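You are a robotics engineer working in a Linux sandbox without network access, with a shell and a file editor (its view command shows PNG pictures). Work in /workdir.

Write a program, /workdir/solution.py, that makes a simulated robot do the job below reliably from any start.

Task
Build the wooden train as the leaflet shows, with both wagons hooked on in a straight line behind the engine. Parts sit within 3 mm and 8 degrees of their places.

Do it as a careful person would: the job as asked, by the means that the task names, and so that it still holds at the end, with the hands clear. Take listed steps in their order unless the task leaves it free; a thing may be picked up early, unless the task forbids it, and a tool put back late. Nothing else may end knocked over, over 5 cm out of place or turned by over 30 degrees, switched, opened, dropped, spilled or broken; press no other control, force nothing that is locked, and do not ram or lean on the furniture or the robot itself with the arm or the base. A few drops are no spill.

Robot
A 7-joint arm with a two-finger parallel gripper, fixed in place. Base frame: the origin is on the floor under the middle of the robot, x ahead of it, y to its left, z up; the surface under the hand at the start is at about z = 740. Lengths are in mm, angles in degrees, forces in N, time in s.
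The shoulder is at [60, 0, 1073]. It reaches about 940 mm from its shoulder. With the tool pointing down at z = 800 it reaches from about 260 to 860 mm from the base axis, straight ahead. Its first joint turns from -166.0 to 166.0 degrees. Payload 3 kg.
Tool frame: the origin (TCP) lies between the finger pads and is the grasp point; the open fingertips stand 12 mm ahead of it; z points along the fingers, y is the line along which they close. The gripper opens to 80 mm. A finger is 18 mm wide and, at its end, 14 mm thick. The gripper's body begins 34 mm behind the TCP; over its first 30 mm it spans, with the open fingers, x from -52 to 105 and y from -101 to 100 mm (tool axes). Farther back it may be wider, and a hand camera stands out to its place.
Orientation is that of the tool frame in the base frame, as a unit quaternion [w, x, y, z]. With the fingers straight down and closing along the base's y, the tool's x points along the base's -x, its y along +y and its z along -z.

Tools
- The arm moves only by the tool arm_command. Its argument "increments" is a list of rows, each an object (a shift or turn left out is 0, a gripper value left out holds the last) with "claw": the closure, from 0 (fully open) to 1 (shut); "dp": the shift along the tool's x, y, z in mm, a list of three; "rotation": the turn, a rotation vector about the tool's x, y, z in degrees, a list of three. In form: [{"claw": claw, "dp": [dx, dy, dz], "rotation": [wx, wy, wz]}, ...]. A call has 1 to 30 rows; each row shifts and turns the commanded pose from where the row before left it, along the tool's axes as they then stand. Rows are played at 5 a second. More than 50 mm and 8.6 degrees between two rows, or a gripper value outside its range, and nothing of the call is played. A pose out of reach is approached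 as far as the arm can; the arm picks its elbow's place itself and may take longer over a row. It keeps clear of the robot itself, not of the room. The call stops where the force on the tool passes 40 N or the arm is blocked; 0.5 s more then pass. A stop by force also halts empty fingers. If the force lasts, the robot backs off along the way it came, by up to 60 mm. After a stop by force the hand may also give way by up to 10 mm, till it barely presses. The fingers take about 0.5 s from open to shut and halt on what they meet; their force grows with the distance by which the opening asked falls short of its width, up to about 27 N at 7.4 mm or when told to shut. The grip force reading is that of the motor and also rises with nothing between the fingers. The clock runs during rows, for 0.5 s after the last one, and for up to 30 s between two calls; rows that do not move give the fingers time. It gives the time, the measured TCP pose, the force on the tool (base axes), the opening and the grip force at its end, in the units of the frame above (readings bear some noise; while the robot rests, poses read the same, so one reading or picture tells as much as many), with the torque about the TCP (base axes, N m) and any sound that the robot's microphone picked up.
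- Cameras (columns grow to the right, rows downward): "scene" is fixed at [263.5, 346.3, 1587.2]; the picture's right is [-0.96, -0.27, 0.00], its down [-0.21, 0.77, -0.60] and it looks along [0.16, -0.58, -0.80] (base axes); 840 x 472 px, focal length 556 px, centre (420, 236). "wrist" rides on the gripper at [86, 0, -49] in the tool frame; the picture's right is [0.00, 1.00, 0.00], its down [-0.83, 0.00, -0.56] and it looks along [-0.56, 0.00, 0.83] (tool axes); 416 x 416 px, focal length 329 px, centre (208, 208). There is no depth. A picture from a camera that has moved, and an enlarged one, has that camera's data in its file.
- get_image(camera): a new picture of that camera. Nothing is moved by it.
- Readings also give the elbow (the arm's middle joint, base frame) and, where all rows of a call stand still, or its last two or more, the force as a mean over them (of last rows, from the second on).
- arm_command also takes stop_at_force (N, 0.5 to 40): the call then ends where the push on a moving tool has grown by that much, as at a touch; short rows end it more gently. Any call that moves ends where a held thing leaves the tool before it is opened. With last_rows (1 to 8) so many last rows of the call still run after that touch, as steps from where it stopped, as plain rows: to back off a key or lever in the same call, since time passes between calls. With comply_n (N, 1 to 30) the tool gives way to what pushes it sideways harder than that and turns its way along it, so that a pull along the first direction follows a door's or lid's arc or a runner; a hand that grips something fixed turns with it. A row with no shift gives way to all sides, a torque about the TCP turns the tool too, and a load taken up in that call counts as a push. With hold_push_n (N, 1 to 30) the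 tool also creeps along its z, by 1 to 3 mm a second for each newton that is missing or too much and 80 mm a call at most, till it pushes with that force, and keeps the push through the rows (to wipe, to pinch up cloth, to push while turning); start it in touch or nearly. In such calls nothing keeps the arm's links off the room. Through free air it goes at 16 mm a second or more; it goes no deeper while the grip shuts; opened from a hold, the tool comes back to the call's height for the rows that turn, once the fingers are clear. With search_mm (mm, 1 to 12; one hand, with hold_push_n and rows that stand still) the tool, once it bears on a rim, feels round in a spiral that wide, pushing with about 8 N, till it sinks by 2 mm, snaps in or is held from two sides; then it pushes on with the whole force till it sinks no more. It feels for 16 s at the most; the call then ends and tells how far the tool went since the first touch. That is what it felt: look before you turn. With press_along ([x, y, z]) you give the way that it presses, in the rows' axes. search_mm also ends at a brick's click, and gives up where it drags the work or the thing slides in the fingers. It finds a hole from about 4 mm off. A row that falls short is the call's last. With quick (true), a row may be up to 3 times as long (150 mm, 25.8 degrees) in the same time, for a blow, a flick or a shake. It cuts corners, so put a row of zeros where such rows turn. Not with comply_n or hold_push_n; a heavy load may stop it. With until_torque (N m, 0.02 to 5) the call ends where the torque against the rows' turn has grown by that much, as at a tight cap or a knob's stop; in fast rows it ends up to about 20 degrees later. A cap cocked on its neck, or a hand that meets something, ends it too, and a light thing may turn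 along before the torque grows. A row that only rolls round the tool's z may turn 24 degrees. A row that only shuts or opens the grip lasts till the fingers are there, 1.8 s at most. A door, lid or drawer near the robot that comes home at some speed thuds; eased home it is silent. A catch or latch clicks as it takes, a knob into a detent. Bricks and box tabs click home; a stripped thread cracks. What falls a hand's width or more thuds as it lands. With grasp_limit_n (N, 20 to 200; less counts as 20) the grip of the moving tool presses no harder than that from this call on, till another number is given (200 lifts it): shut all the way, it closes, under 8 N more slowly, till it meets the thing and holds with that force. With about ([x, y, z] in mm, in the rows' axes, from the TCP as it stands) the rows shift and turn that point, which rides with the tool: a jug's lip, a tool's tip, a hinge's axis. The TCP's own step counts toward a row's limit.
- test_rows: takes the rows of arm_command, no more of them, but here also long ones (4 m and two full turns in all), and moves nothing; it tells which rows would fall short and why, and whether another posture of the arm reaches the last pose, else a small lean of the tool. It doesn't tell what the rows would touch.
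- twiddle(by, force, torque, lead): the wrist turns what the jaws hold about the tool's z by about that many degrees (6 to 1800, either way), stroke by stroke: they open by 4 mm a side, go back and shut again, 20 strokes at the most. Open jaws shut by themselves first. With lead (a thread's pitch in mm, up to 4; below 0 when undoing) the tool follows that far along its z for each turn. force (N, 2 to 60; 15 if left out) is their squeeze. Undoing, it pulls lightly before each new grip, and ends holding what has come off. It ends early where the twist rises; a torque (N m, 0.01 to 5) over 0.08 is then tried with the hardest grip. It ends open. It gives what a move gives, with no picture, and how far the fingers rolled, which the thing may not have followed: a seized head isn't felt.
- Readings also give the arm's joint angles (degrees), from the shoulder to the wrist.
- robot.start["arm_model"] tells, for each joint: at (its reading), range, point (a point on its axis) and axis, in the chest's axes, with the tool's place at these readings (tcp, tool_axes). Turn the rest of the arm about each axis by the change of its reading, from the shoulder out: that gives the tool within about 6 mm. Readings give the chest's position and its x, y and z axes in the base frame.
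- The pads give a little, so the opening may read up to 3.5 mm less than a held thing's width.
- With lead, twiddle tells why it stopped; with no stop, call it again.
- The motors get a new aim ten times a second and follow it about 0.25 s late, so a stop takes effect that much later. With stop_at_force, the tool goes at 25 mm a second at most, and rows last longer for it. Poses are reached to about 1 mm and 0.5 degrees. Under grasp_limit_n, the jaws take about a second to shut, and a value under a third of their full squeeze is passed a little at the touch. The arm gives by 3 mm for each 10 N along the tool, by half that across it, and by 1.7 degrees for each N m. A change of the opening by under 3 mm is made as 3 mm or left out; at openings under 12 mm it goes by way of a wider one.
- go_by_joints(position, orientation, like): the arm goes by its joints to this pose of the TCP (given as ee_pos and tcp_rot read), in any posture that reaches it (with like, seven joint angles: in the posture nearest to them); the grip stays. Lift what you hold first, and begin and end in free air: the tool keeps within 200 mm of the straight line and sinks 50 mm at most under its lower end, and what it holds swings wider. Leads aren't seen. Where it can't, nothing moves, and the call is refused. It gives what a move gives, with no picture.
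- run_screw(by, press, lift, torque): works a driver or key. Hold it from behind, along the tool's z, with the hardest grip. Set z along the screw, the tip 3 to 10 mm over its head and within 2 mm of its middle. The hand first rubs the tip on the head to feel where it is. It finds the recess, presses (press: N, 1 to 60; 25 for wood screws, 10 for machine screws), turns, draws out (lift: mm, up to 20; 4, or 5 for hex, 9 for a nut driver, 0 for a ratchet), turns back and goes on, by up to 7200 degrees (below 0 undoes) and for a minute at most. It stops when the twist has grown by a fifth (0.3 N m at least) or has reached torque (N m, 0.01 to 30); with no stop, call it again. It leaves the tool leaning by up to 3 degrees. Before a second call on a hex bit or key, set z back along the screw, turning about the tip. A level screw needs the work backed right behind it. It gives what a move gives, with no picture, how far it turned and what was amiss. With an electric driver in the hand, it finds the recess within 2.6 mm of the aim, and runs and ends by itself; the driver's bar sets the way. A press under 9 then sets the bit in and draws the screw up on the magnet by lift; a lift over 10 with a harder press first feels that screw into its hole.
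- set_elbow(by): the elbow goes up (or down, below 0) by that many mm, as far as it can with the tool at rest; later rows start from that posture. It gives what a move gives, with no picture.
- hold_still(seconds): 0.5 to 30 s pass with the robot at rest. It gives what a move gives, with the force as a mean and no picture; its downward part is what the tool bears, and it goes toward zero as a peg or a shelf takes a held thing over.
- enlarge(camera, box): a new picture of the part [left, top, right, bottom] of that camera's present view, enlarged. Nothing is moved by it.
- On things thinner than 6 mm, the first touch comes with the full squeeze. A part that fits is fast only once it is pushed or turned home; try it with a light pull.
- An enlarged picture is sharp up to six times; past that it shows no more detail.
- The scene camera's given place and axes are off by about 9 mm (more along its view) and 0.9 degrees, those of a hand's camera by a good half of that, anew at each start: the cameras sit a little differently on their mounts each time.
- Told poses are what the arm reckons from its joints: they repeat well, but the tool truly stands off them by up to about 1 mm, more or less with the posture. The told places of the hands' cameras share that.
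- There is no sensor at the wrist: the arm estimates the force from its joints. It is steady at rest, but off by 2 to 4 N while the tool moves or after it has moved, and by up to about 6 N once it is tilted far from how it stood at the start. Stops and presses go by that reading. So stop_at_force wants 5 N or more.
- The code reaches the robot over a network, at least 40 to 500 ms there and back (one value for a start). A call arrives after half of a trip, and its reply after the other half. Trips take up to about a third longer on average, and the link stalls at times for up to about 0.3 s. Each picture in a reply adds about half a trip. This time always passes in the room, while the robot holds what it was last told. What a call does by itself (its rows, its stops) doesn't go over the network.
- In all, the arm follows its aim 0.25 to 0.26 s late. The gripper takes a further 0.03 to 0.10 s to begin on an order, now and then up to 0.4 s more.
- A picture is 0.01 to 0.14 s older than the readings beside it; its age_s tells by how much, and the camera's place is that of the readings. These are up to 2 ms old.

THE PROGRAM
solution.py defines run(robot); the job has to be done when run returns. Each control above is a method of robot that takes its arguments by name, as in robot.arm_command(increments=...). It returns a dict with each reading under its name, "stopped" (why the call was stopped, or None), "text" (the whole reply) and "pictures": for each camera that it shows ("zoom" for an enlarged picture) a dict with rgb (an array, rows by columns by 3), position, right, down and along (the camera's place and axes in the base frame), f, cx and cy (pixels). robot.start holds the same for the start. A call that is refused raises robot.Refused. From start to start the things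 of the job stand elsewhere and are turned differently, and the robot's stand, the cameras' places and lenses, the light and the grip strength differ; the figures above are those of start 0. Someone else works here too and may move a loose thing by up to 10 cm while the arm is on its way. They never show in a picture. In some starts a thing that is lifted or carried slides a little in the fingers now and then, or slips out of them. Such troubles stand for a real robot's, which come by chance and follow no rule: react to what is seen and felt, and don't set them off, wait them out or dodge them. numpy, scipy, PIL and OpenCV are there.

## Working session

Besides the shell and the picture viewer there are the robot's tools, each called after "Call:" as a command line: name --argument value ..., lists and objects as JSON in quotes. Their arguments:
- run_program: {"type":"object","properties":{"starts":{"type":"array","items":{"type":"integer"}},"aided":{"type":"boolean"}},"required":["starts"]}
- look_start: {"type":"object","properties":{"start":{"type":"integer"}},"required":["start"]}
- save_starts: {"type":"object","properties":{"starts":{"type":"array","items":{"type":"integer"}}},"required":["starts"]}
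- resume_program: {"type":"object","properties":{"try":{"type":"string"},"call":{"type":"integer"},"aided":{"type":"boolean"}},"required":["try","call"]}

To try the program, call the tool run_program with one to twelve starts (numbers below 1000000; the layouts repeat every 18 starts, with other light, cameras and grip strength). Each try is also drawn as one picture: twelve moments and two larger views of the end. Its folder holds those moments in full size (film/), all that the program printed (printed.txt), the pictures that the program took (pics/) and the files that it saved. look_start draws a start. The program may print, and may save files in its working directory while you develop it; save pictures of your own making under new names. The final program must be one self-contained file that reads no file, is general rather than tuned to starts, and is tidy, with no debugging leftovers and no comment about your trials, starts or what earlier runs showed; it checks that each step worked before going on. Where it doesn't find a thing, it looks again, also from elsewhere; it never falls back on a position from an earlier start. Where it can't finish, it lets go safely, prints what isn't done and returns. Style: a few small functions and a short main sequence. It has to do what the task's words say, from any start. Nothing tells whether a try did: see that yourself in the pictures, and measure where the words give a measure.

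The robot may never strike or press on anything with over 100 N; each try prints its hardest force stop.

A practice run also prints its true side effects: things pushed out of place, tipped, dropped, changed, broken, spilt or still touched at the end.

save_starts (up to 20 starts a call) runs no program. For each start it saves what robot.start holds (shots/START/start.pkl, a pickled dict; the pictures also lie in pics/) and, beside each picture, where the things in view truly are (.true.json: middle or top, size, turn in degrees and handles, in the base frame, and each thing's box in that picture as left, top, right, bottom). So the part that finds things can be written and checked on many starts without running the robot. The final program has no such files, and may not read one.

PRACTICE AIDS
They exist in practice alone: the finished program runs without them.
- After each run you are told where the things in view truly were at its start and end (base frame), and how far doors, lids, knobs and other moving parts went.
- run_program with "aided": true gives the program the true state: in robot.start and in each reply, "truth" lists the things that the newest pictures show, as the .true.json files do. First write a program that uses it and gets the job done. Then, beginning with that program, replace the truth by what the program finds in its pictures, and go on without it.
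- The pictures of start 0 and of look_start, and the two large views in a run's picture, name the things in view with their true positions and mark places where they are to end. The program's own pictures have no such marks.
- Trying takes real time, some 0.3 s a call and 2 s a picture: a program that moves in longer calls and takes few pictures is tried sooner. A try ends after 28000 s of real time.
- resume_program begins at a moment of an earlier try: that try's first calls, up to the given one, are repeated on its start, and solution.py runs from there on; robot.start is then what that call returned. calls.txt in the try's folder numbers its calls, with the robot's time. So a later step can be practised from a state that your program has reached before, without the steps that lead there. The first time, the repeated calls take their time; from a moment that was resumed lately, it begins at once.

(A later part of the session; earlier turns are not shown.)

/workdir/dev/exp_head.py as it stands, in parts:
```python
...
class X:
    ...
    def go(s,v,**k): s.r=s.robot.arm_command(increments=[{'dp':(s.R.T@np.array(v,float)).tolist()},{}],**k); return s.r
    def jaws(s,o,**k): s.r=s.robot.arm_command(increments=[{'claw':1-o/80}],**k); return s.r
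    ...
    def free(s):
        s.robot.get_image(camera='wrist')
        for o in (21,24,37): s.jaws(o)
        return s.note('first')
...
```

```bash
cd /workdir; cat src/40_arm.py src/50_plan.py
```

```text
# ---------------------------------------------------------------- the arm

FLANGE, LINK = 207.0, 88.0  # from the TCP back to the last joint, and from there to the wrist


def polar(point):
    """Azimuth and distance of a point about the arm's first joint."""
    x, y = point[:2] - SHOULDER[:2]
    return np.degrees(np.arctan2(y, x)), np.hypot(x, y)


def hand_pose(azimuth, radius, z, roll=0.0, lean_out=0.0, lean_aside=0.0):
    """A tool pose in polar terms. At roll 0 the camera is on the side of the base."""
    return (shift(*SHOULDER[:2]) @ spin(z=azimuth) @ pose((radius, 0, z), (lean_aside, -lean_out, 0))
            @ spin(z=roll) @ spin(y=180))


def hand_terms(T):
    """The inverse of hand_pose."""
    azimuth, radius = polar(T[:3, 3])
    local = spin(z=-azimuth) @ T @ spin(y=180)
    axis = np.cross((0, 0, 1), local[:3, 2])
    lean = unit(axis) * np.degrees(np.arctan2(norm(axis), local[2, 2]))
    roll = wrap(heading(spin(*-lean) @ local) - 45) + 45
    return np.array([azimuth, radius, T[2, 3], roll, -lean[1], lean[0]])


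def posture(T):
    """Joint angles with the elbow on top, and the distance from shoulder to wrist."""
    x, y, z = T[:3, :3].T
    flange = T[:3, 3] - FLANGE * z - SHOULDER
    forearm, upper, lower = unit(flange), 326.6, 392.8
    for _ in range(5):
        link = -unit(forearm - (forearm @ z) * z)
        wrist = flange + LINK * link
        span = norm(wrist)
        rise = np.arcsin(wrist[2] / span)
        beta, gamma = (np.arccos(np.clip((a * a + span ** 2 - b * b) / (2 * a * span), -1, 1))
                       for a, b in ((upper, lower), (lower, upper)))
        pitch = rise - gamma - np.radians(12.1)
        forearm = np.r_[np.cos(pitch) * unit(wrist[:2]), np.sin(pitch)]
    joints = np.degrees([np.arctan2(wrist[1], wrist[0]), -rise - beta, 0, beta + gamma, 0,
                         np.arccos(forearm @ z), -np.arctan2(link @ y, link @ x)])
    joints += (0, 75.4, 0, 26.7, 0, 0, 0)
    joints[6] = wrap(joints[6] + 45) - 45
    return joints, span


def strain(T):
    """0 for an easy pose, rising toward the arm's limits, infinite beyond them."""
    joints, span = posture(T)
    if span > 712 or joints[3] > 169 or joints[5] < 8 or not -195 < joints[6] < 105:
        return np.inf
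    return max(0, span - 685) + max(0, joints[3] - 160) + max(0, abs(joints[6] + 45) - 120) / 5


def paced(route, length, angle, speed):
    """Poses of route(0..1), one a row, with a soft start and end; speed is in mm a row."""
    rows = max(length / speed, angle / min(7.5, speed / 3), 1)
    ramp_rows = int(min(2, rows / 2))
    steps = np.r_[np.arange(1, ramp_rows + 1), np.full(int(np.ceil(rows)) - ramp_rows, ramp_rows + 1),
                  np.arange(ramp_rows, 0, -1)]
    return [route(s) for s in np.cumsum(steps) / steps.sum()]


def line(a, b, speed=40):
    step = twist(inv(a) @ b)
    return paced(lambda s: a @ pose(s * step[:3], s * step[3:]), norm(step[:3]), norm(step[3:]), speed)


def arc(a, b, speed=40):
    """Like line, but round the base, so that the wrist's roll stays within its range."""
    start, step = hand_terms(a), hand_terms(b) - hand_terms(a)
    length = norm([np.radians(step[0]) * max(start[1], start[1] + step[1]), step[1], step[2]])
    angle = norm([abs(step[0] + step[3]) + 0.3 * abs(step[0]), *step[4:]])
    return paced(lambda s: hand_pose(*(start + s * step)), length, 1.1 * angle, speed)


class Arm:
    """The robot's controls, in terms of tool poses; `aim` is the commanded pose."""

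    def __init__(self, robot):
        self.robot, self.opening, self.adrift = robot, 80.0, False
        self.read(robot.start)
        self.aim = self.tool

    def read(self, reply):
        w, x, y, z = reply['tcp_rot']
        self.tool = pose(reply['ee_pos'], Rotation.from_quat([x, y, z, w]).as_rotvec(degrees=True))
        self.reply, self.width = reply, reply['grip_width']
        return reply.get('stopped')

    def follow(self, poses, rest=0, **options):
        """Play the poses; returns why the arm stopped early, if it did."""
        pairs = list(zip([self.aim] + poses, poses))
        steps = [twist(inv(a) @ b) for a, b in pairs]
        rows = [{'dp': s[:3].tolist(), 'rotation': s[3:].tolist()} for s in steps] + [{}] * rest
        self.aim = poses[-1]
        for chunk in np.array_split(rows, -(-len(rows) // 30)):
            stopped = self.read(self.robot.arm_command(increments=list(chunk), **options))
            if stopped:
                way = [T for a, b in pairs for T in line(a, b, 0.3)]
                self.aim, self.adrift = min(way, key=lambda T: sum(differ(T, self.tool))), True
                return stopped
        return None

    def move(self, T, speed=40, rest=0, **options):
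        return self.follow(line(self.aim, T, speed), rest, **options)

    def jump(self, T):
        """Go to a pose in free air by the joints, ending with the elbow on top."""
        x, y, z, w = Rotation.from_matrix(T[:3, :3]).as_quat().tolist()
        stopped = self.read(self.robot.go_by_joints(
            position=T[:3, 3].tolist(), orientation=[w, x, y, z], like=posture(T)[0].tolist()))
        self.aim, self.adrift = self.tool if stopped else T, bool(stopped)
        return stopped

    def jaws(self, opening):
        self.opening = float(np.clip(opening, 0, 80))
        self.read(self.robot.arm_command(increments=[{'claw': 1 - self.opening / 80}]))

    def picture(self):
        return self.robot.get_image(camera='wrist')['pictures']['wrist']


# ---------------------------------------------------------------- room and reach

Move = namedtuple('Move', 'cost thing grasp start goal')
NO_MOVE = Move(np.inf, None, None, None, None)


class Thing:
    """A part or vehicle; `load` lists (part, seat) of what it bears, `grasp` how it is held."""

    def __init__(self, name, kind, T=None):
        self.name, self.kind, self.shape, self.pose = name, kind, kind.shape, T
        self.load, self.grasp, self.loose = [], None, bool(kind.grips) and name != 'engine'

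    @property
    def body(self):
        return self.shape, self.pose

    def bear(self, load):
        self.load = load
        self.shape = self.kind.shape.joined([(part.shape, seat) for part, seat in load])


def cloud(bodies):
    return np.vstack([apply(T, shape.skin) for shape, T in bodies]).astype(np.float32)


def gaps(points, T, boxes, enough=25.0):
    """For boxes given in the frame T, the distance (up to `enough`) to the nearest point."""
    found = np.full(len(boxes), float(enough))
    for i, (low, high) in enumerate(boxes):
        middle, half = apply(T, (low + high) / 2), (high - low) / 2
        extent = np.abs(T[:3, :3]) @ (half + enough)
        near = points[points[:, 2] > middle[2] - extent[2]]
        near = near[np.abs(near[:, 0] - middle[0]) < extent[0]]
        near = near[np.abs(near[:, 1] - middle[1]) < extent[1]]
        found[i] = (np.abs((near - middle) @ T[:3, :3]) - half).max(1).min(initial=enough)
    return found


def lowest(T, boxes):
    """The height of the boxes' lowest corner."""
    return min(apply(T, boxes.mean(1))[:, 2] - np.ptp(boxes, axis=1) @ np.abs(T[2, :3]) / 2)


def bounds(shape, T=np.eye(4)):
    """The box round a shape at the pose T."""
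    corners = apply(T, np.vstack(shape.corners))
    return np.array([[corners.min(0), corners.max(0)]])


def raised(T, height):
    return shift(z=height) @ T


def around(points, T, reach=330):
    return points[norm(points[:, :2] - T[:2, 3], axis=1) < reach]


class Grasp:
    """A way to hold a thing: the tool's pose in the thing's frame, and the jaws' widths."""

    def __init__(self, tool, width, cost):
        self.tool, self.width, self.cost = tool, width, cost
        self.opening = min(width + 13, 80)
        self.boxes = hand_boxes(self.opening)

    def bother(self, T, points):
        """The cost of using the grasp on the thing at T, among these obstacles."""
        tool = T @ self.tool
        cost = max(strain(tool), strain(raised(tool, 60)))
        if np.isfinite(cost):
            room = gaps(points, tool, self.boxes, 12)
            free = room.min() > 2 and lowest(tool, self.boxes) > TABLE + 0.5
            cost += np.sum(100 / room - 100 / 12) if free else np.inf
        return cost


@lru_cache(maxsize=None)
def grasps(kind, shape):
    """Ways to hold an upright thing, the best first."""
    found = []
    for (point, azimuths, width, cost), tilt in product(kind.grips, TILTS):
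        for azimuth in azimuths[:1] if kind.turn == 0 else azimuths:
            grasp = Grasp(pose(point, (0, 0, azimuth)) @ spin(y=180 + tilt), width, cost + abs(tilt))
            lack = max(0, 2 - lowest(grasp.tool, grasp.boxes))
            grasp.tool = raised(grasp.tool, lack)
            if lack < 4 and gaps(shape.skin, grasp.tool, grasp.boxes, 2).min() > 1.5:
                found.append(grasp)
    return sorted(found, key=lambda grasp: grasp.cost)


def alike(kind, T):
    """The poses in which a thing looks as it does at T."""
    return [T @ spin(z=turn) for turn in range(0, 360, kind.turn or 15)]


def best_move(thing, goal, points):
    """The cheapest way to move a thing to a goal among obstacles; with no goal, to pick it up."""
    if thing.grasp:
        goals = alike(thing.kind, thing.pose if goal is None else goal)
        costs = [0 if goal is None else thing.grasp.bother(T, points) for T in goals]
        return Move(min(costs), thing, thing.grasp, thing.pose, goals[np.argmin(costs)])
    starts = alike(thing.kind, thing.pose) if thing.kind.turn == 0 else [thing.pose]
    here, best = around(points, thing.pose), NO_MOVE
    goals, there = (starts, None) if goal is None else (alike(thing.kind, goal), around(points, goal))
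    for grasp in grasps(thing.kind, thing.shape):
        if grasp.cost >= best.cost:
            break
        costs = np.array([[grasp.cost + grasp.bother(T, here)] for T in starts])
        if goal is not None and costs.min() < best.cost:
            first, last = ([hand_terms(T @ grasp.tool)[3] for T in Ts] for Ts in (starts, goals))
            costs = costs + [grasp.bother(T, there) for T in goals]
            costs += np.abs(np.subtract.outer(first, last)) / 60
        i, j = np.unravel_index(costs.argmin(), costs.shape)
        if costs[i, j] < best.cost:
            best = Move(costs[i, j], thing, grasp, starts[i], goals[j])
    return best


def route(start, end, points, boxes):
    """Poses from one place to another: up, round the base at the least clear height, and down."""
    a, b = hand_terms(start), hand_terms(end)
    ways = sorted(product((2000, 560, 430), range(0, 331, 30)), key=lambda w: w[1] + 6e4 / w[0])
    for room, (radius, rise) in product((15, 6), ways):
        z = max(a[2], b[2]) + rise
        corners = [hand_pose(t[0], min(t[1], limit), z, *t[3:])
                   for t, limit in ((a, 2000), (a, radius), (b, radius), (b, 2000))]
        level = [T for p, q in zip(corners, corners[1:]) if not np.allclose(p, q) for T in arc(p, q)]
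        if z < 1150 and all(np.isfinite(strain(T)) and gaps(points, T, boxes, room).min() >= room
                            for T in level):
            return ((line(start, corners[0]) if z > a[2] + 1 else []) + level
                    + (line(corners[-1], end) if z > b[2] + 1 else [])) or [end]
    raise Trouble('no clear way for the hand')


class Layout:
    """Where everything is, and what to move next."""

    def __init__(self):
        self.kinds, self.things, self.area, self.placed = catalogue(), [], None, {}
        self.missing = [Thing(name, kind) for name, kind in self.kinds.items()
                        for _ in range(max(1, [step[0] for step in STEPS].count(name)))]
        self.fixtures = [(Shape([('white', lathe([(105, 0), (105, 450)]))]), shift(60, 0, TABLE))]

    @property
    def todo(self):
        return [step for step in range(len(STEPS)) if step not in self.placed]

    def attach(self, step, thing, carrier, seat):
        """Note that a step is done."""
        self.placed[step], thing.loose, thing.pose = thing, False, carrier.pose @ seat
        if thing.kind.turn < 360:
            carrier.bear(carrier.load + [(thing, seat)])
            self.things.remove(thing)

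    def detach(self, thing, carrier):
        """Note that a part is not in its seat after all."""
        self.placed = {step: part for step, part in self.placed.items() if part is not thing}
        carrier.bear([entry for entry in carrier.load if entry[0] is not thing])
        thing.loose = True
        self.missing.append(thing)

    def named(self, name):
        return [thing for thing in self.things if thing.name == name]

    def lose(self, thing):
        self.things.remove(thing)
        self.missing.append(thing)

    def found(self, thing, T):
        thing.pose = T
        self.missing.remove(thing)
        self.things.append(thing)

    def bodies(self, *but):
        return self.fixtures + [t.body for t in self.things if t not in but and not t.grasp]

    def seat(self, step):
        """Where the part of a step belongs, as the train stands now."""
        _, carrier, place, _ = STEPS[step]
        if self.named(carrier)[0].loose:
            return self.seat([s[0] for s in STEPS].index(carrier)) @ shift(*place)
        return self.named(carrier)[0].pose @ shift(*place)

    def coming(self, until):
        """The bodies that the train gains before a step."""
        return [(self.kinds[STEPS[step][0]].shape, self.seat(step)) for step in self.todo if step < until]

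    def next_move(self):
        """The move that does the next step, or one that makes room for it; and which it is."""
        step, loose = self.todo[0], [thing for thing in self.things if thing.loose]
        goal, now, new = self.seat(step), self.bodies(*loose), self.coming(step + 1)
        parts = sorted(self.named(STEPS[step][0]),
                       key=lambda t: (not t.grasp, norm(t.pose[:2, 3] - goal[:2, 3])))
        for thing in loose:
            if thing is parts[0] or norm(thing.pose[:2, 3] - goal[:2, 3]) > 250:
                continue
            before, after = (best_move(thing, None, cloud(b)).cost for b in (now, now + new))
            covered = gaps(cloud([thing.body]), goal, bounds(new[0][0]))[0] < 12
            if covered or after > max(40, before + 20):
                return self.parking(thing), False
        move = best_move(parts[0], goal, cloud(self.bodies(parts[0])))
        if move.cost > 50:
            other = self.hindrance(parts[0], goal, move.cost - 30)
            if other or np.isinf(move.cost):
                return self.parking(other or parts[0]), False
        return move, True

    def hindrance(self, thing, goal, limit):
        """A loose thing without which a move would cost less than the limit."""
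        others = [t for t in self.things if t.loose and t is not thing]
        move = best_move(thing, goal, cloud(self.bodies(thing, *others)))
        if move.cost >= limit:
            return None
        bother = [sum(move.grasp.bother(T, cloud([other.body])) for T in (move.start, move.goal))
                  for other in others]
        return others[np.argmax(bother)] if others else None

    def spots(self, thing):
        """Free places on the table, away from the train and within easy reach, the best first."""
        low, high = self.area.min_bound, self.area.max_bound
        grid = np.array(list(product(*(np.arange(a, b, 15) for a, b in zip(low, high)))))
        inside = (grid @ self.area.equations[:, :2].T + self.area.equations[:, 2]).max(1)
        size = norm(thing.shape.skin[:, :2], axis=1).max()
        others, train = (cKDTree(cloud(b)[::3, :2]).query(grid)[0] - size
                         for b in (self.bodies(thing), self.coming(len(STEPS))))
        radius, way = norm(grid - SHOULDER[:2], axis=1), norm(grid - thing.pose[:2, 3], axis=1)
        cost = (np.maximum(0, 60 - others) + np.maximum(0, 90 - train) / 2 + way / 20
                + np.maximum(0, np.abs(radius - 500) - 140) / 2)
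        cost[(inside > -size) | (others < 15) | (train < 25)] = np.inf
        while np.isfinite(cost.min()):
            best = grid[cost.argmin()]
            cost[norm(grid - best, axis=1) < 40] = np.inf
            yield best

    def parking(self, thing, depth=0):
        """A move to a free place from which the thing can later go to its seat."""
        points = cloud(self.bodies(thing))
        if best_move(thing, None, points).cost > 90 and depth < 3:
            other = self.hindrance(thing, None, best_move(thing, None, points).cost - 40)
            if other:
                return self.parking(other, depth + 1)
        step = max(i for i, s in enumerate(STEPS) if s[0] == thing.name)
        later = cloud(self.bodies(*[t for t in self.things if t.loose]) + self.coming(step))
        best, least = NO_MOVE, np.inf
        for rank, spot in zip(range(8), self.spots(thing)):
            for turn in (0, 90, 45, -45) if thing.kind.turn else (0,):
                goal = pose((*spot, TABLE), (0, 0, heading(self.seat(step)) + turn))
                move = best_move(thing, goal, points)
                if move.cost + 8 * rank < least:
                    onward = best_move(Thing(thing.name, thing.kind, goal), self.seat(step), later)
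                    if move.cost + 8 * rank + onward.cost < least:
                        best, least = move, move.cost + 8 * rank + onward.cost
        if best is NO_MOVE:
            raise Trouble(f'no way to move the {thing.name}')
        return best
```

```bash
cd /workdir; cat src/60_eyes.py src/70_job.py; cat dev/tail.py dev/exp_head.py
```

```text
# ---------------------------------------------------------------- keeping track of things

class Hand:
    """The arm with its camera and what it holds, moving among the things of a layout."""

    def __init__(self, robot):
        self.arm, self.layout = Arm(robot), Layout()
        self.sample = robot.start['pictures']['wrist']
        self.mount = inv(self.arm.tool) @ View(self.sample).told
        self.correction, self.tint, self.held, self.anchor = np.eye(4), None, None, None
        overview = View(robot.start['pictures']['scene'])
        self.middle = polar(overview.ground(overview.centre))[0]

    @property
    def hold(self):
        """The held thing's pose in the tool frame."""
        return inv(self.held.grasp.tool)

    def view(self, picture, width):
        view = View(picture, self.correction, tint=self.tint)
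        view.tool = view.told @ inv(self.mount)
        view.cover = [(fingers(round(width)), view.tool)]
        if self.held:
            self.measure_hold(view)
            view.cover.append(self.held.body)
        return view

    def look(self):
        return self.view(self.arm.picture(), self.arm.width)

    def take(self, thing, grasp):
        """Shut the fingers on a thing."""
        self.arm.jaws(0)
        if abs(self.arm.width - grasp.width) > 6:
            self.arm.jaws(grasp.opening)
            raise Trouble(f'the fingers missed the {thing.name}')
        self.held, self.anchor = thing, inv(self.arm.tool) @ thing.pose
        self.anchor[1, 3] = inv(grasp.tool)[1, 3]
        thing.grasp = Grasp(inv(self.anchor), grasp.width, 0)

    def measure_hold(self, view):
        """Measure how the held thing sits in the fingers: as it was taken, unless it has slid."""
        held, blockers = self.held, self.layout.bodies()
        if self.arm.width < held.grasp.width - 6:
            raise Trouble(f'the {held.name} has left the fingers')
        held.pose = view.tool @ self.hold
        shown, bare = (visible_edges(*held.body, view, bodies)[1] for bodies in (blockers, []))
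        if shown < 0.6 * bare:
            return
        axes = spin(z=heading(spin(z=-90) @ view.tool @ spin(z=90)))

        def attempt(x, z, turn, spread):
            start = shift(*axes[:3, :3] @ (x, 0, z)) @ view.tool @ spin(y=turn) @ self.anchor
            T, support, _ = fit(held.shape, start, [view], blockers, spread, axes,
                                (4, 3, 2, 1.5, 1, 0.7, 0.7))
            return support - 0.002 * (abs(x) + abs(z) + abs(turn)), T

        support, T = attempt(0, 0, 0, (0.1, 1, 0.5, 0.3, 0.3, 1))
        if support < 0.7 or max(differ(view.tool @ self.anchor, T)) > 2:
            slid, there = max((attempt(*start, (0.3, 1, 3, 0.5, 4, 1)) for start in
                               product((0, 6, -6), (0, -6, -12), (0, 10, -10))), key=lambda a: a[0])
            if slid > support + 0.08 or max(differ(view.tool @ self.anchor, T)) > 2:
                support, T, self.anchor = slid, there, inv(view.tool) @ there
        if support < 0.5:
            raise Trouble(f'the {held.name} is not in the fingers as it was')
        held.pose, held.grasp = T, Grasp(inv(T) @ view.tool, held.grasp.width, 0)

    def let_go(self):
        self.arm.jaws(self.held.grasp.opening)
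        self.held.grasp = self.held = None

    def boxes(self):
        """The hand and what it holds."""
        boxes = hand_boxes(max(self.arm.width, self.arm.opening))
        return np.vstack([boxes, bounds(self.held.shape, self.hold)]) if self.held else boxes

    def fits(self, T, room):
        clear = gaps(cloud(self.layout.bodies()), T, self.boxes(), room).min() >= room
        return clear and np.isfinite(strain(T))

    def check(self, stopped):
        if stopped:
            raise Trouble(f'the arm stopped: {stopped}')

    def travel(self, T):
        way = route(self.arm.aim, T, cloud(self.layout.bodies()), self.boxes())
        self.check(self.arm.follow(way, rest=1))
        if self.arm.adrift or abs(self.arm.reply['joint angles'][2]) > 25:
            self.check(self.arm.jump(T))

    def close_in(self, T):
        """Go to a pose near by: straight if that is free, else across first and then down."""
        start, level = self.arm.aim, raised(T, self.arm.aim[2, 3] - T[2, 3])
        direct = line(start, T, 25)
        free = level[2, 3] < T[2, 3] + 30 or all(self.fits(step, 5) for step in direct[:-2])
        self.check(self.arm.follow(direct if free else line(start, level) + line(level, T, 25), rest=1))

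    def rise(self, height):
        """Go straight up till the hand and what it holds are that high above the table."""
        lack = TABLE + height - lowest(self.arm.aim, self.boxes())
        while lack > 5 and np.isinf(strain(raised(self.arm.aim, lack))):
            lack -= 5
        if lack > 5:
            self.check(self.arm.move(raised(self.arm.aim, lack), 20))

    def viewpoint(self, point, distance, roll, lean):
        """The tool pose from which the camera looks at a point, leaning about the fingers' line."""
        T = hand_pose(*polar(point), point[2], roll) @ spin(y=lean)
        return T @ shift(*-apply(self.mount, (0, 0, distance)))

    def sight(self, thing, T):
        """The share of a thing's edges that the camera would see with the tool at T."""
        view = View(self.sample)
        view.pose, view.cover = T @ self.mount @ self.correction, [(fingers(round(self.arm.width)), T)]
        view.cover += [(self.held.shape, T @ self.hold)] if self.held else []
        return visible_edges(*thing.body, view, self.layout.bodies(thing))[1]

    def vantage(self, thing, T):
        """A free tool pose not far over T from which a thing shows well."""
        forward, toward = (unit(v * (1, 1, 0)) for v in (-T[:3, 0], thing.pose[:3, 3] - T[:3, 3]))
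        offsets = [35 * forward, 0 * forward, 70 * forward] + [d * toward for d in (60, 110, 160)]
        stands = [raised(shift(*offset) @ T, rise) for rise in (65, 110) for offset in offsets]
        merits = [min(self.sight(thing, stand), 0.6) - differ(stand, T)[0] / 1500 - 0.002 * i
                  if self.fits(stand, 15) else -9 for i, stand in enumerate(stands)]
        return stands[np.argmax(merits)]

    def look_at(self, point, count, stands):
        """Views of a point from the first few of the stands (roll, lean, distance) that are free."""
        views = []
        for roll, lean, distance in stands:
            T = self.viewpoint(point, distance, roll, lean)
            if len(views) < count and lowest(T, self.boxes()) > TABLE + 100 and self.fits(T, 25):
                self.travel(T)
                views.append(self.look())
        return views

    def locate(self, thing, views):
        """Measure where a thing on the table stands, near to where it was."""
        blockers, best = self.layout.bodies(thing), (0.0, None)
        free = open_pixels(views[-1], blockers)
        for turn in (0, 180) if thing.loose and thing.kind.turn == 360 else (0,):
            T, support, _ = fit(thing.shape, levelled(thing.pose @ spin(z=turn)), views, blockers,
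                                (3, 3, 0.5, 0.1, 0.1, 3), reaches=(5, 4, 2.5, 1.5, 1, 0.7))
            match = overlap(thing.kind.colour, thing.shape, T, views[-1], free)[0]
            if support > 0.5 and match > 0.45 and support + match > best[0]:
                best = support + match, T
        if best[1] is None:
            raise Trouble(f'the {thing.name} is not where it was')
        thing.pose = best[1]

    def check_load(self, carrier, view):
        """See that the parts on a vehicle sit in their seats, as far as the view shows them."""
        for part, seat in carrier.load:
            others = [(p.shape, carrier.pose @ s) for p, s in carrier.load if p is not part]
            others += self.layout.bodies(carrier) + [(carrier.kind.shape, carrier.pose)]
            T, support, share = fit(part.shape, carrier.pose @ seat, [view], others,
                                    (0.3, 0.3, 1, 0.5, 0.5, 1), reaches=(3, 2, 1.2, 1))
            if share > 0.4 and (support < 0.45 or differ(T, carrier.pose @ seat)[0] > 3):
                self.layout.detach(part, carrier)
                raise Trouble(f'the {part.name} is not in its seat')

    def sweep(self, span):
        """Pictures of the table from high up, in two arcs round the base."""
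        side, pictures = (1 if polar(self.arm.aim[:3, 3])[0] < self.middle else -1), []
        for radius, lean, step, way in ((400, -30, 25, side), (620, -14, 15, -side)):
            for azimuth in np.linspace(-span, span, 1 + round(2 * span / step)):
                T = hand_pose(self.middle + way * azimuth, radius, 1060, 0, lean)
                if self.arm.aim[2, 3] < 1000:
                    self.travel(T)
                else:
                    self.check(self.arm.jump(T))
                pictures.append((self.arm.picture(), self.arm.width))
        if self.tint is None:
            self.tint = commonest_tint([picture for picture, _ in pictures])
        return [self.view(*entry) for entry in pictures]

    def calibrate(self, engine, survey):
        """Look at the engine from all sides to learn where the camera truly sits on the hand."""
        views = self.look_at(apply(engine.pose, (0, 0, 40)), 5, (
            (-80, 0, 200), (-20, 25, 260), (40, 0, 160), (100, -15, 220), (170, 15, 200),
            (0, -10, 170), (70, 25, 200), (-60, 20, 170)))
        poses = []
        for view in views:
            rough = guesses(engine, np.eye(4), view, open_pixels(view, self.layout.fixtures))
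            T = min(rough, key=lambda T: sum(differ(T, engine.pose)))
            poses.append(fit(engine.shape, T, [view], [], (5, 5, 3, 1, 1, 4), reaches=(7, 5, 4, 3, 2))[0])
        T, correction, _ = reconcile(engine.shape, poses, views)
        engine.pose, self.correction = calibrate(engine.shape, T, correction, views, self.layout.fixtures)
        for view in survey:
            view.pose = view.told @ self.correction
        return views

    def search(self, things, views):
        """Look in the views for things that are missing."""
        for thing in list(things):
            found = find(thing, views, self.layout.bodies())
            if found and found[0][0] > 0.55:
                self.layout.found(thing, found[0][1])

    def survey(self):
        """Find the leaflet and every part."""
        layout, views = self.layout, self.sweep(45)
        stand, _ = find_leaflet(leaflet(), views)
        layout.fixtures.append((leaflet(), stand))
        self.search(layout.missing[:1], views)
        views += self.calibrate(layout.things[0], views)
        layout.fixtures[-1] = leaflet(), find_leaflet(leaflet(), views)[0]
        self.search(layout.missing, views)
        corners = apply(stand, [(0, -210, 0), (0, 210, 0)])
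        layout.area = ConvexHull(np.vstack([cloud([t.body for t in layout.things]), corners])[:, :2])

    def review(self, point):
        """Look round a point, and then farther afield, till every part is accounted for."""
        layout, views = self.layout, []
        for span in (0, 45, 70):
            views += self.sweep(span) if span else self.look_at(point, 3, (
                (0, 15, 340), (70, 20, 340), (-70, 20, 340), (0, 0, 340), (140, 30, 340)))
            for thing in [t for t in layout.things if t is not self.held]:
                blockers = layout.bodies(thing)
                frees = [open_pixels(view, blockers) for view in views]
                score, shown = likeness(thing.kind.colour, *thing.body, views, frees, blockers)
                if shown > 0.5 and score < 0.55:
                    layout.lose(thing)
            self.search(layout.missing, views)
            if not any(thing.kind.grips for thing in layout.missing):
                return
        raise Trouble(f'cannot find: {", ".join(thing.name for thing in layout.missing)}')


# ---------------------------------------------------------------- the job

def approach(hand, mark, place):
    """Bring the tool to place(), which follows the mark as it is measured in each new picture."""
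    views = []
    for _ in range(4):
        views.append(hand.look())
        if mark and hand.sight(mark, hand.arm.tool) > 0.25:
            before = mark.pose
            hand.locate(mark, views[:1] + views[1:][-1:])
            if max(differ(before, mark.pose)) > 8:
                raise Trouble(f'the {mark.name} has moved')
        distance, angle = differ(hand.arm.aim, place())
        if distance < 2 and angle < 1.5:
            break
        hand.close_in(place())
    return place()


def descend(arm, above, depth):
    """Go straight down from a pose close by; True if the tool stopped at a touch."""
    return bool(arm.follow([above] + line(above, raised(above, -depth), 4), stop_at_force=7))


def pick(hand, move):
    arm, thing, grasp = hand.arm, move.thing, move.grasp
    thing.pose = move.start
    over = thing.shape.skin[:, 2].max() - grasp.tool[2, 3] + 22
    arm.jaws(grasp.opening)
    hand.travel(raised(thing.pose @ grasp.tool, over + 55))
    if descend(arm, approach(hand, thing, lambda: raised(thing.pose @ grasp.tool, over)), over):
        raise Trouble(f'the fingers met something on their way down to the {thing.name}')
    hand.take(thing, grasp)
    hand.check(arm.move(raised(arm.aim, 45), 20, rest=1))
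    hand.look()


def lower(hand, mark, goal, entry, press):
    """Put the held thing down at goal(), from `entry` above it; True if it got there."""
    above = approach(hand, mark, lambda: raised(goal(), entry + 6) @ inv(hand.hold))
    descend(hand.arm, above, entry + 6 + press)
    hand.look()
    return hand.held.pose[2, 3] - goal()[2, 3] < 2.5


def release(hand, rise):
    hand.let_go()
    hand.check(hand.arm.move(raised(hand.arm.aim, rise), 25, rest=1))


def park(hand, goal):
    thing = hand.held
    hand.travel(raised(goal, 40) @ inv(hand.hold))
    if not lower(hand, None, lambda: goal, 4, 3):
        raise Trouble(f'the {thing.name} met something on its way down to the table')
    release(hand, 80)
    hand.locate(thing, [hand.look()])


def mount(hand, goal):
    layout, thing, step = hand.layout, hand.held, hand.layout.todo[0]
    _, name, place, entry = STEPS[step]
    carrier = layout.named(name)[0]
    seat = inv(carrier.pose) @ goal
    overhangs = thing.kind.turn < 360 and abs(place[0]) > 50
    hand.travel(hand.vantage(carrier, raised(goal, entry + 6) @ inv(hand.hold)))
    for _ in range(3):
        if lower(hand, carrier, lambda: carrier.pose @ seat, entry, 0.5 if overhangs else 4):
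            break
        gap = hand.held.pose[2, 3] - goal[2, 3]
        hand.check(hand.arm.move(raised(hand.arm.aim, entry + 25 - gap), 10, rest=1))
    else:
        raise Trouble(f'the {thing.name} does not go into its seat')
    layout.attach(step, thing, carrier, seat)
    release(hand, entry + 55)
    view = hand.look()
    hand.locate(thing if thing.kind.turn == 360 else carrier, [view])
    hand.check_load(carrier, view)


def advance(hand):
    """Put the next part on the train, or move one that is in the way."""
    move, final = hand.layout.next_move()
    if hand.held and move.thing is not hand.held:
        move, final = hand.layout.parking(hand.held), False
    if not hand.held:
        pick(hand, move)
    (mount if final else park)(hand, move.goal)


def recover(hand):
    """Get clear after a trouble, and see where things are now."""
    place, held = np.r_[hand.arm.tool[:2, 3], TABLE], hand.held
    hand.rise(110)
    if held and hand.arm.width < held.grasp.width - 6:
        hand.layout.lose(held)
        hand.let_go()
    if not hand.held:
        hand.arm.jaws(80)
    hand.review(place)


def run(robot):
    hand = Hand(robot)
    hand.survey()
    setbacks, sure = 0, not hand.layout.missing
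    while hand.layout.todo and setbacks < 5:
        try:
            if not sure:
                recover(hand)
            sure = True
            advance(hand)
        except Trouble:
            setbacks, sure = setbacks + 1, False
    hand.rise(150)


# ======== dev tail
import pickle as _pk, time as _tm, traceback as _tb, sys as _sys
_LOG=open('log.txt','w'); _H=[None]; _N=[0]; _CALLS=[0]; _STORE=[]
def _log(*a):
    h=_H[0]; _LOG.write(f"[{_CALLS[0]} t{h.arm.reply['t'] if h else 0:.0f}] "+' '.join(str(x) for x in a)+'\n'); _LOG.flush()
def _f(T,d=1): return np.round(twist(T),d).tolist()
def _wrap(owner,name,after=None,before=None):
    g=globals(); old=getattr(owner,name) if owner else g[name]
    def new(*a,**k):
        c=before(*a,**k) if before else None
        r=old(*a,**k)
        if after: after(r,c,*a,**k)
        return r
    setattr(owner,name,new) if owner else g.__setitem__(name,new)
class _Rob:
    def __init__(s,r): s.r=r; s.start=r.start; s.Refused=r.Refused; s.truth=None
    def __getattr__(s,n):
        f=getattr(s.r,n)
        def g(**k):
            _CALLS[0]+=1; r=f(**k)
            if 'truth' in r: s.truth=r['truth']
            if r.get('stopped') and 'as was asked' not in r['stopped']: _log('STOPPED',n,r['stopped'],r.get('force'),r.get('grip_width'))
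            for l in r['text'].split('\n'):
                if 'sound' in l or 'heard' in l: _log('SOUND',l)
            return r
        return g
_fits=[]; _ovs=[]
_wrap(None,'fit',lambda r,c,*a,**k:_fits.append(r))
_wrap(None,'overlap',lambda r,c,*a,**k:_ovs.append(r[0]))
_wrap(None,'find',lambda r,c,t,vs,*a,**k:_log('  find',t.name,len(vs),[(round(float(s),2),*np.round(T[:3,3]).astype(int).tolist(),round(heading(T))) for s,T in r[:3]]))
_wrap(Layout,'lose',lambda r,c,l,t:_log('  LOST',t.name))
def _looked(v,c,h,*a):
    _N[0]+=1
    _STORE.append(dict(n=_N[0],call=_CALLS[0],rgb=cv2.imencode('.png',np.asarray(a[0]['rgb']))[1],cam={k:x for k,x in a[0].items() if k!='rgb'},width=a[1],done=len(h.layout.placed),
        things=[(t.name,t.pose,[(p.name,s) for p,s in t.load]) for t in h.layout.things],held=h.held and h.held.name,hold=h.hold if h.held else None,missing=[t.name for t in h.layout.missing],D=h.correction,tint=h.tint,mount=h.mount,fix=[T for _,T in h.layout.fixtures],truth=h.arm.robot.truth))
_wrap(Hand,'view',None,lambda h,*a:_looked(None,None,h,*a))
_wrap(Hand,'view',lambda v,c,h,*a:setattr(v,'n',_N[0]))
_wrap(Hand,'measure_hold',lambda r,c,h,v:_log(f'  hold v{_N[0]}',_f(inv(h.anchor)@h.hold),'SLID '+str(_f(inv(c)@h.anchor)) if c is not h.anchor else '',f'sup {max(f[1] for f in _fits):.2f}/{_fits[0][1]:.2f} n {len(_fits)} sh {_fits[0][2]:.2f} w {h.arm.width}' if _fits else 'hidden'),lambda h,v:(_fits.clear(),h.anchor)[1])
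_wrap(Hand,'locate',lambda r,c,h,t,vs:_log(f'  locate {t.name} v{[v.n for v in vs]}',_f(inv(c)@t.pose),'sup',[round(float(f[1]),2) for f in _fits],'ov',[round(float(o),2) for o in _ovs],f'sh {_fits[0][2]:.2f}'),lambda h,t,vs:(_fits.clear(),_ovs.clear(),t.pose)[2])
_wrap(Hand,'calibrate',lambda r,c,h,*a:_log('calibrated',len(r),_f(h.correction,2)))
_wrap(Hand,'survey',lambda r,c,h,*a:_log('surveyed',[(t.name,*np.round(t.pose[:2,3]).astype(int).tolist()) for t in h.layout.things]))
_wrap(Layout,'next_move',lambda r,c,l:_log('MOVE',l.todo[0],r[0].thing.name,'seat' if r[1] else 'PARK',f'cost {r[0].cost:.0f}','grip',np.round(r[0].grasp.tool[:3,3]).tolist(),r[0].grasp.width,'from',hand_terms(r[0].start@r[0].grasp.tool).round().tolist(),'to',hand_terms(r[0].goal@r[0].grasp.tool).round().tolist()))
_wrap(Arm,'move',lambda r,c,arm,T,*a,**k:_log('  move',_f(inv(c)@T),'err',_f(inv(T)@arm.tool),'F',arm.reply['force'],k.get('stop_at_force','')),lambda arm,*a,**k:arm.aim)
_wrap(None,'descend',lambda r,c,arm,T,d:_log('  descend',round(d,1),'TOUCH' if r else '','fix',_f(inv(c)@T),'err',_f(inv(raised(T,-d))@arm.tool),'F',arm.reply['force']),lambda arm,*a:arm.aim)
_wrap(None,'lower',lambda r,c,h,m,g,*a:_log('  lowered',r,h.held.name,_f(inv(g())@h.held.pose)))
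_wrap(Hand,'check_load',lambda r,c,h,t,v:_log('  load',[(p.name[:6],round(differ(f[0],t.pose@s)[0],1),round(float(f[1]),2),round(f[2],2)) for (p,s),f in zip(t.load,_fits)]),lambda *a:_fits.clear())
_wrap(Hand,'close_in',lambda r,c,h,T:_log('  close',_f(inv(c)@T),'err',_f(inv(T)@h.arm.tool)),lambda h,T:h.arm.aim)
_wrap(Arm,'jaws',lambda r,c,arm,o:_log('  jaws',o,arm.width,arm.reply['grip_force']))
_wrap(Hand,'travel',lambda r,c,h,T:_log('  travel',hand_terms(T).round().tolist(),'err',_f(inv(T)@h.arm.tool),'j',h.arm.reply['joint angles']))
_wrap(Hand,'__init__',lambda r,c,h,*a:_H.__setitem__(0,h))
_TR=[]
_wrap(Trouble,'__init__',lambda r,c,e,*a:(_TR.append(f'{len(_H[0].layout.placed)}:'+a[0][:50]),_log('TROUBLE',*a,f'v{_N[0]}',[round(float(f[1]),2) for f in _fits[-2:]],np.round(_ovs[-2:],2).tolist())))
_run=run
def run(robot):
    t=_tm.time(); c=_tm.process_time()
    try: _run(_Rob(robot))
    except Exception: _log(_tb.format_exc()); print('CRASH',_tb.format_exc()[-300:])
    _log('END',len(_H[0].layout.placed),f'real {_tm.time()-t:.0f} cpu {_tm.process_time()-c:.0f}'); print('done',len(_H[0].layout.placed),f'real {_tm.time()-t:.0f} cpu {_tm.process_time()-c:.0f}',_TR[:8])
    _pk.dump(_STORE,open('views.pkl','wb'))
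import numpy as np
from scipy.spatial.transform import Rotation
class X:
    def __init__(s,robot):
        s.robot=robot; r=robot.arm_command(increments=[{}]); w,x,y,z=r['tcp_rot']; s.R=Rotation.from_quat([x,y,z,w]).as_matrix(); s.r=r
    def go(s,v,**k): s.r=s.robot.arm_command(increments=[{'dp':(s.R.T@np.array(v,float)).tolist()},{}],**k); return s.r
    def jaws(s,o,**k): s.r=s.robot.arm_command(increments=[{'claw':1-o/80}],**k); return s.r
    def where(s,tag):
        T=s.robot.get_image(camera='wrist')['truth']; r=s.r
        c=[[int(x) for x in t['centre']] for n in ('black chimney','yellow steam dome') for t in T if t['name']==n]
        ok=len(c)==2 and abs(c[0][2]-820)<6 and abs(c[1][2]-813)<3
        print(tag,r['ee_pos'],r['grip_width'],r['grip_force'],c,'' if ok else 'POP'); return ok
    def note(s,tag):
        r=s.r; g=lambda n:next(([*map(int,t['centre']),int(t['yaw'])] for t in r['truth'] if t['name']==n),None)
        c=g('black chimney'); s.L=getattr(s,'L',[])+[f"{tag} w{r['grip_width']} g{r['grip_force']} F{r['force']} ch{c}"]
        d=g('yellow steam dome'); s.L[-1]+=f' dome{d}'; ok=c and abs(c[2]-820)<5 and d and abs(d[2]-813)<3
        if not ok: print('\n'.join(s.L[-3:]),'POP')
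        return ok
    def free(s):
        s.robot.get_image(camera='wrist')
        for o in (21,24,37): s.jaws(o)
        return s.note('first')
    def cycles(s,tag,n,side=1.0,up=0.0,steps=(37,),seed=0,shut=0,**k):
        rng=np.random.default_rng(seed)
        for i in range(n):
            s.jaws(shut,**k); s.note('shut'); w=s.r['grip_width'],s.r['grip_force']; v=np.r_[rng.uniform(-side,side,2),rng.uniform(0,up)]
            if side or up: s.go(v); s.note(v.round(1))
            for o in steps: s.jaws(o)
            if not s.note(f'{tag} {i}'): return False
            if side or up: s.go(-v)
        print(tag,n,'fine, width',w); return True
    def fixed(s,tag,n,fwd,lat,up=0,steps=(37,)):
        a=np.radians(68); v=np.r_[fwd*np.array([np.cos(a),np.sin(a)])+lat*np.array([np.sin(a),-np.cos(a)]),up]
        for i in range(n):
            v[:2]*=-1
            s.jaws(0); s.note('shut'); p=np.array(s.r['ee_pos']); s.go(v); s.note(f"{v.round(1)} moved {(s.r['ee_pos']-p).round(1)}")
            for o in steps: s.jaws(o)
            if not s.note(f'{tag} {i}'): return False
            if up: s.go((0,0,-up))
        print(tag,n,'fine'); return True
    def turn(s,rv,about=(0,0,0)):
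        n=int(np.abs(rv).max()/8)+1
        s.r=s.robot.arm_command(increments=[{'rotation':(np.array(rv,float)/n).tolist()}]*n+[{}],about=list(about))
        s.R=s.R@Rotation.from_rotvec(rv,degrees=True).as_matrix()
    def pic(s):
        import cv2
        return cv2.cvtColor(np.asarray(s.robot.get_image(camera='wrist')['pictures']['wrist']['rgb']),cv2.COLOR_RGB2GRAY).astype(np.float32)
    def dshift(s,a,b):
        import cv2
        M=np.eye(2,3,dtype=np.float32); g=lambda i:cv2.GaussianBlur(i[10:200,40:380],(0,0),1.5)
        try: M=cv2.findTransformECC(g(a),g(b),M,cv2.MOTION_TRANSLATION)[1]
        except Exception: return None
        return (M[:,2]/6.3).astype(float).round(2).tolist()
```

```bash
cd /workdir; for d in runs/0{17,18,19,20,21,22,23,24,25,26,27,28,29,30}_*; do echo "== $d"; tail -n 6 $d/printed.txt | cut -c1-170; done; ls runs/038_start9
```

```text
== runs/017_start9
21 [686.0, 11.6, 832.4] 23.8 20.2 [[686, 11, 819], [672, -19, 813]] 
24 [686.0, 11.6, 832.5] 23.8 0.5 [[686, 12, 818], [672, -19, 813]] 
27 [686.0, 11.6, 832.5] 26.7 0.1 [[686, 11, 818], [672, -19, 813]] 
30 [686.0, 11.6, 832.5] 29.7 0.1 [[687, 11, 818], [672, -19, 813]] 
33 [686.0, 11.6, 832.5] 32.7 0.1 [[688, 11, 818], [672, -19, 813]] 
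37 [686.0, 11.6, 832.5] 36.6 0.0 [[688, 11, 818], [672, -19, 813]] 
== runs/018_start9
slow 1 [ 0.9 -0.4  0.4] [686.4, 11.6, 832.3] 37.6 0.0 [[627, -436, 750], [672, -18, 813]] POP

== runs/019_start9
37 t261.3 w36.6 g0.1 F[-0.6, 3.1, -0.9] ch[687, 14, 818, -122] bo[681, -2, 790, -112]
37 t262.3 w36.6 g0.1 F[-0.7, 3.0, -0.9] ch[687, 14, 818, -122] bo[681, -2, 790, -112]
shut t264.8 w23.4 g39.9 F[-0.3, 2.8, -0.2] ch[687, 14, 818, -122] bo[681, -2, 790, -112]
3 [-0.6 -0.9  0. ] t266.0 w23.4 g39.8 F[0.7, 3.1, -0.3] ch[686, 13, 818, -122] bo[680, -2, 790, -112]
21 t267.0 w23.4 g20.2 F[0.7, 2.9, -0.3] ch[686, 13, 818, -122] bo[680, -2, 790, -112]
24 t268.6 w24.4 g0.1 F[0.7, 2.8, -0.3] ch[866, 462, 750, -177] bo[678, -7, 790, -112]
== runs/020_start9
shut w17.8 g39.7 F[-1.9, 3.6, 0.2] ch[686, 13, 820, -121]
[ 0.7 -0.9  0. ] w17.8 g39.9 F[-2.2, 3.8, 0.6] ch[687, 12, 820, -121]
low 4 w36.6 g0.0 F[-2.2, 3.8, 0.7] ch[726, 55, 761, -164] POP
== runs/021_start9
shut w23.4 g39.8 F[-0.9, 4.3, -1.1] ch[686, 13, 818, -118]
[ 0.7 -0.9  0. ] w23.4 g39.6 F[-1.7, 5.2, -0.8] ch[686, 12, 818, -118]
wide 4 w79.9 g0.0 F[-1.6, 5.2, -0.8] ch[781, 70, 751, 152] POP
== runs/022_start9
still 3 w37.6 g0.1 F[-0.5, 3.4, 0.4] ch[687, 11, 818, -118]
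shut w23.4 g40.0 F[-0.7, 3.2, 0.2] ch[685, 12, 818, -118]
still 4 w37.3 g0.1 F[-0.8, 3.2, 0.1] ch[559, -186, 783, 103] POP
== runs/023_start9
yellow steam dome POP 4 [673. -19. 813.] [587. 224. 751.]
== runs/024_start9
shut w16.5 g40.3 F[-0.5, 4.4, 1.8] ch[688, 19, 825, -129]
13 6 [ 0.4 -0.5 13. ] w36.6 g0.1 F[0.1, 3.9, -0.7] ch[689, 19, 824, -125]
shut w16.8 g39.7 F[-0.4, 3.9, 0.8] ch[688, 19, 825, -125] POP
13 6 [ 0.4 -0.5 13. ] w36.6 g0.1 F[0.1, 3.9, -0.7] ch[689, 19, 824, -125]
shut w16.8 g39.7 F[-0.4, 3.9, 0.8] ch[688, 19, 825, -125]
13 7 [ 0.2 -0.3 13. ] w37.0 g0.1 F[0.0, 3.5, -2.2] ch[695, 56, 751, 169] POP
== runs/025_start9
[688, 11, -117] [672, -19, -96] [680, -3, -112] [667, -35, -112]
[688, 11, -117] [672, -19, -96] [680, -3, -112] [667, -35, -112]
[688, 11, -117] [672, -19, -96] [680, -3, -112] [667, -35, -112]
[688, 11, -117] [672, -19, -96] [680, -3, -112] [667, -35, -112]
[688, 11, -117] [672, -19, -96] [680, -3, -112] [667, -35, -112]
== runs/026_start9
[831.0, -58.0, 776.4] 23.8
fine [830, -59, 763] [829, -59, 763]
== runs/027_start9
[685.9, 11.9, 832.4]
[686.2, 11.4, 844.7] [6.8, 31.5, -6.3, 109.8, 7.5, 39.5, 17.6]
shut w22.4 g39.9 F[0.3, 4.0, -0.1] ch[688, 11, 819, -125]
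[0.4 0.1 0. ] w22.4 g39.6 F[0.2, 4.0, -0.1] ch[688, 11, 819, -125]
along 11 w37.3 g0.0 F[0.4, 3.6, -0.5] ch[583, -9, 785, 53] POP
== runs/028_start9
29 ['[686, 11, 818, -117]', '[688, 11, 818, -117]', '[686, 11, 818, -117]', '[688, 11, 818, -117]', '[686, 12, 818, -117]', '[688, 11, 818, -117]']
== runs/029_start9
1.12 [[0.03, -0.17], [0.1, -0.38]] [-0.03, -0.01]
1.28 [[0.02, 0.0], [0.0, -0.01]] [0.05, -0.17]
1.32 [[-0.01, -0.03], [-0.0, -0.01]] [-0.05, -0.0]
2.12 [[0.02, -0.07], [0.03, 0.14]] [0.04, -0.06]
== runs/030_start9
23.7 23.8 0.0
23.5 23.8 0.0
23.2 23.4 2.5
shut w23.8 g0.0 F[-0.5, 4.1, 1.3] ch[686, 12, 818, -119] dome[672, -19, 813, -97]
[-1.   0.6  0. ] w23.8 g0.6 F[-0.2, 4.4, 1.0] ch[685, 12, 818, -119] dome[672, -19, 813, -97]
light 1 w36.6 g0.0 F[-0.2, 4.4, 1.0] ch[682, 12, 819, -123] dome[683, -17, 818, -164] POP
calls.txt
film
film.png
pics
printed.txt
solution.py
```

```bash
cd /workdir; ls runs/038_start9/film; tail -n 8 runs/038_start9/calls.txt | cut -c1-200; cat runs/038_start9/printed.txt | cut -c1-200; cat runs/024_start9/printed.txt | cut -c1-130 | head -30; python3 -c "import mujoco" 2>&1 | tail -1
```

```text
00_222s.png
01_222s.png
02_222s.png
03_235s.png
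04_235s.png
05_235s.png
06_235s.png
07_235s.png
08_235s.png
09_240s.png
10_240s.png
11_240s.png
134 230.6 s arm_command
135 231.8 s arm_command
136 233.4 s arm_command
137 234.6 s arm_command
138 235.8 s arm_command
139 237.1 s arm_command
140 238.3 s arm_command
141 240.0 s arm_command
0 w37.6 g0.2 F[-1.2, 3.6, 0.5] ch[684, 12, 818, -117] dome[671, -19, 813, -96]
[0.6 0.2 0. ] w23.4 g39.8 F[-3.6, 4.1, 6.3] ch[685, 11, 818, -118] dome[671, -19, 813, -96]
1 w37.6 g0.1 F[-1.5, 4.1, 0.5] ch[655, 61, 755, -23] dome[670, -26, 813, -38] POP
1 [6.0, 5.8]
shut w16.5 g40.0 F[-0.8, 4.1, 1.7] ch[688, 19, 824, -130]
13 5 [ 0.3 -0.5 13. ] w36.6 g0.1 F[-0.6, 2.8, 0.2] ch[689, 19, 824, -129]
shut w16.5 g40.3 F[-0.5, 4.4, 1.8] ch[688, 19, 825, -129] POP
shut w16.5 g40.3 F[-0.5, 4.4, 1.8] ch[688, 19, 825, -129]
13 6 [ 0.4 -0.5 13. ] w36.6 g0.1 F[0.1, 3.9, -0.7] ch[689, 19, 824, -125]
shut w16.8 g39.7 F[-0.4, 3.9, 0.8] ch[688, 19, 825, -125] POP
13 6 [ 0.4 -0.5 13. ] w36.6 g0.1 F[0.1, 3.9, -0.7] ch[689, 19, 824, -125]
shut w16.8 g39.7 F[-0.4, 3.9, 0.8] ch[688, 19, 825, -125]
13 7 [ 0.2 -0.3 13. ] w37.0 g0.1 F[0.0, 3.5, -2.2] ch[695, 56, 751, 169] POP
```

View /workdir/runs/038_start9/film.png

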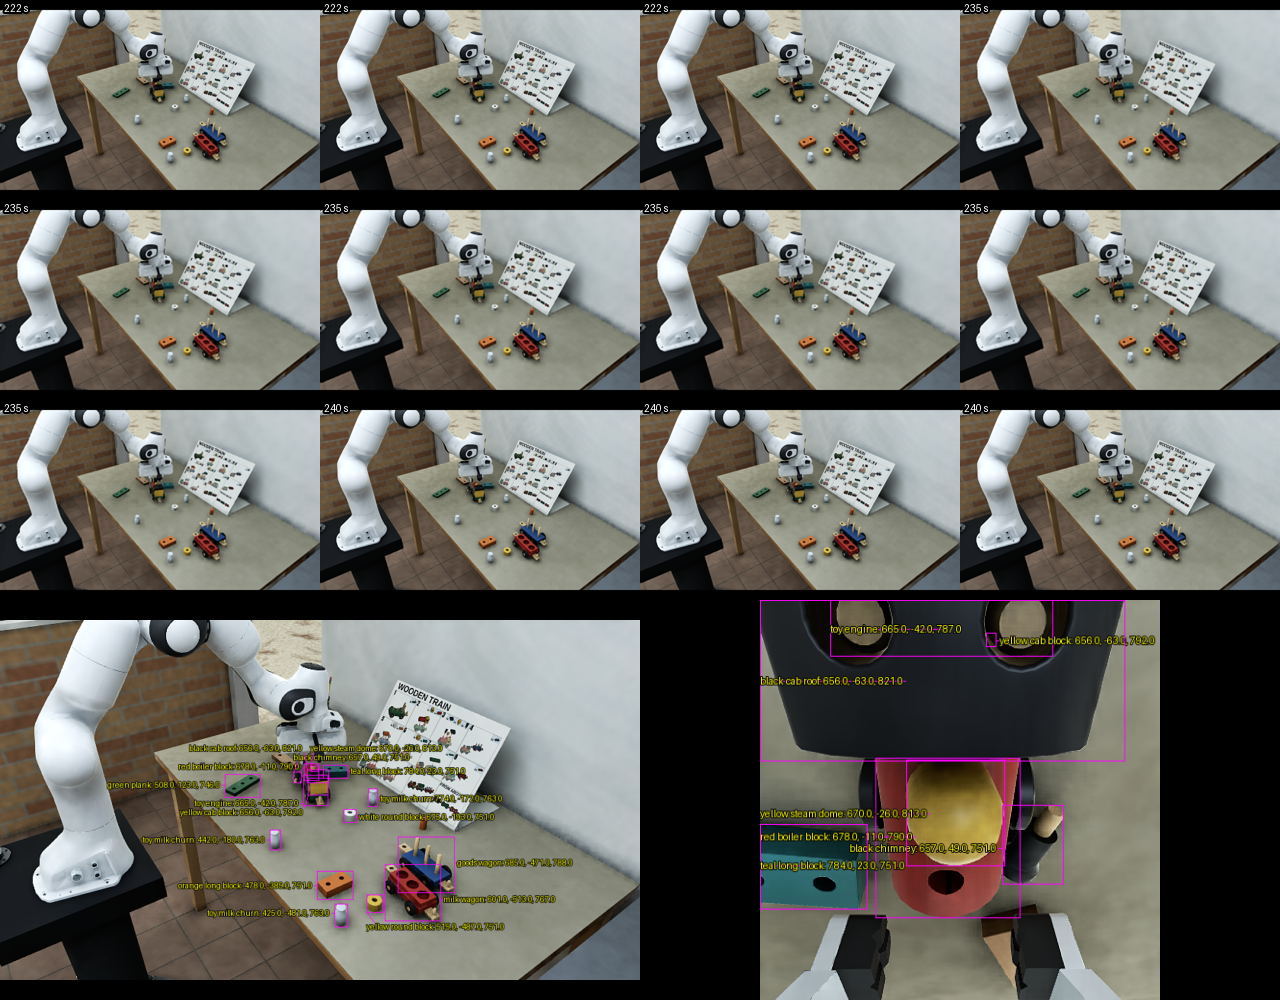

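```bash
cd /workdir
cat dev/exp_head.py - > solution.py <<'EOF'
def run(robot):
    x=X(robot)
    if not x.free(): return
    rng=np.random.default_rng(3); out=[]
    g=lambda n:next(([*map(int,t['centre']),int(t['yaw'])] for t in x.r['truth'] if t['name']==n),None)
    home=np.array(x.r['ee_pos'])
    for i in range(30):
        x.jaws(0); v=np.r_[rng.uniform(-.7,.7,2),13]
        x.go((0,0,13)); x.go((*v[:2],0)); off=(x.r['ee_pos']-home).round(1).tolist()
        x.jaws(37); c=g('black chimney'); d=g('yellow steam dome'); x.go(-v)
        out.append(c[2] if c else None)
        if not c or abs(c[2]-819)>2 or not d or d[2]!=813:
            print(i,off,c,d)
            if c and d and 815<c[2]<835 and d[2]==813:
                for k in range(2):
                    x.jaws(0); x.jaws(37); c=g('black chimney'); print('  regrip',c,g('yellow steam dome'))
                    if c and abs(c[2]-819)<=2: break
                else: break
            else: break
    print(out)
EOF
```

```text
(no output)
```

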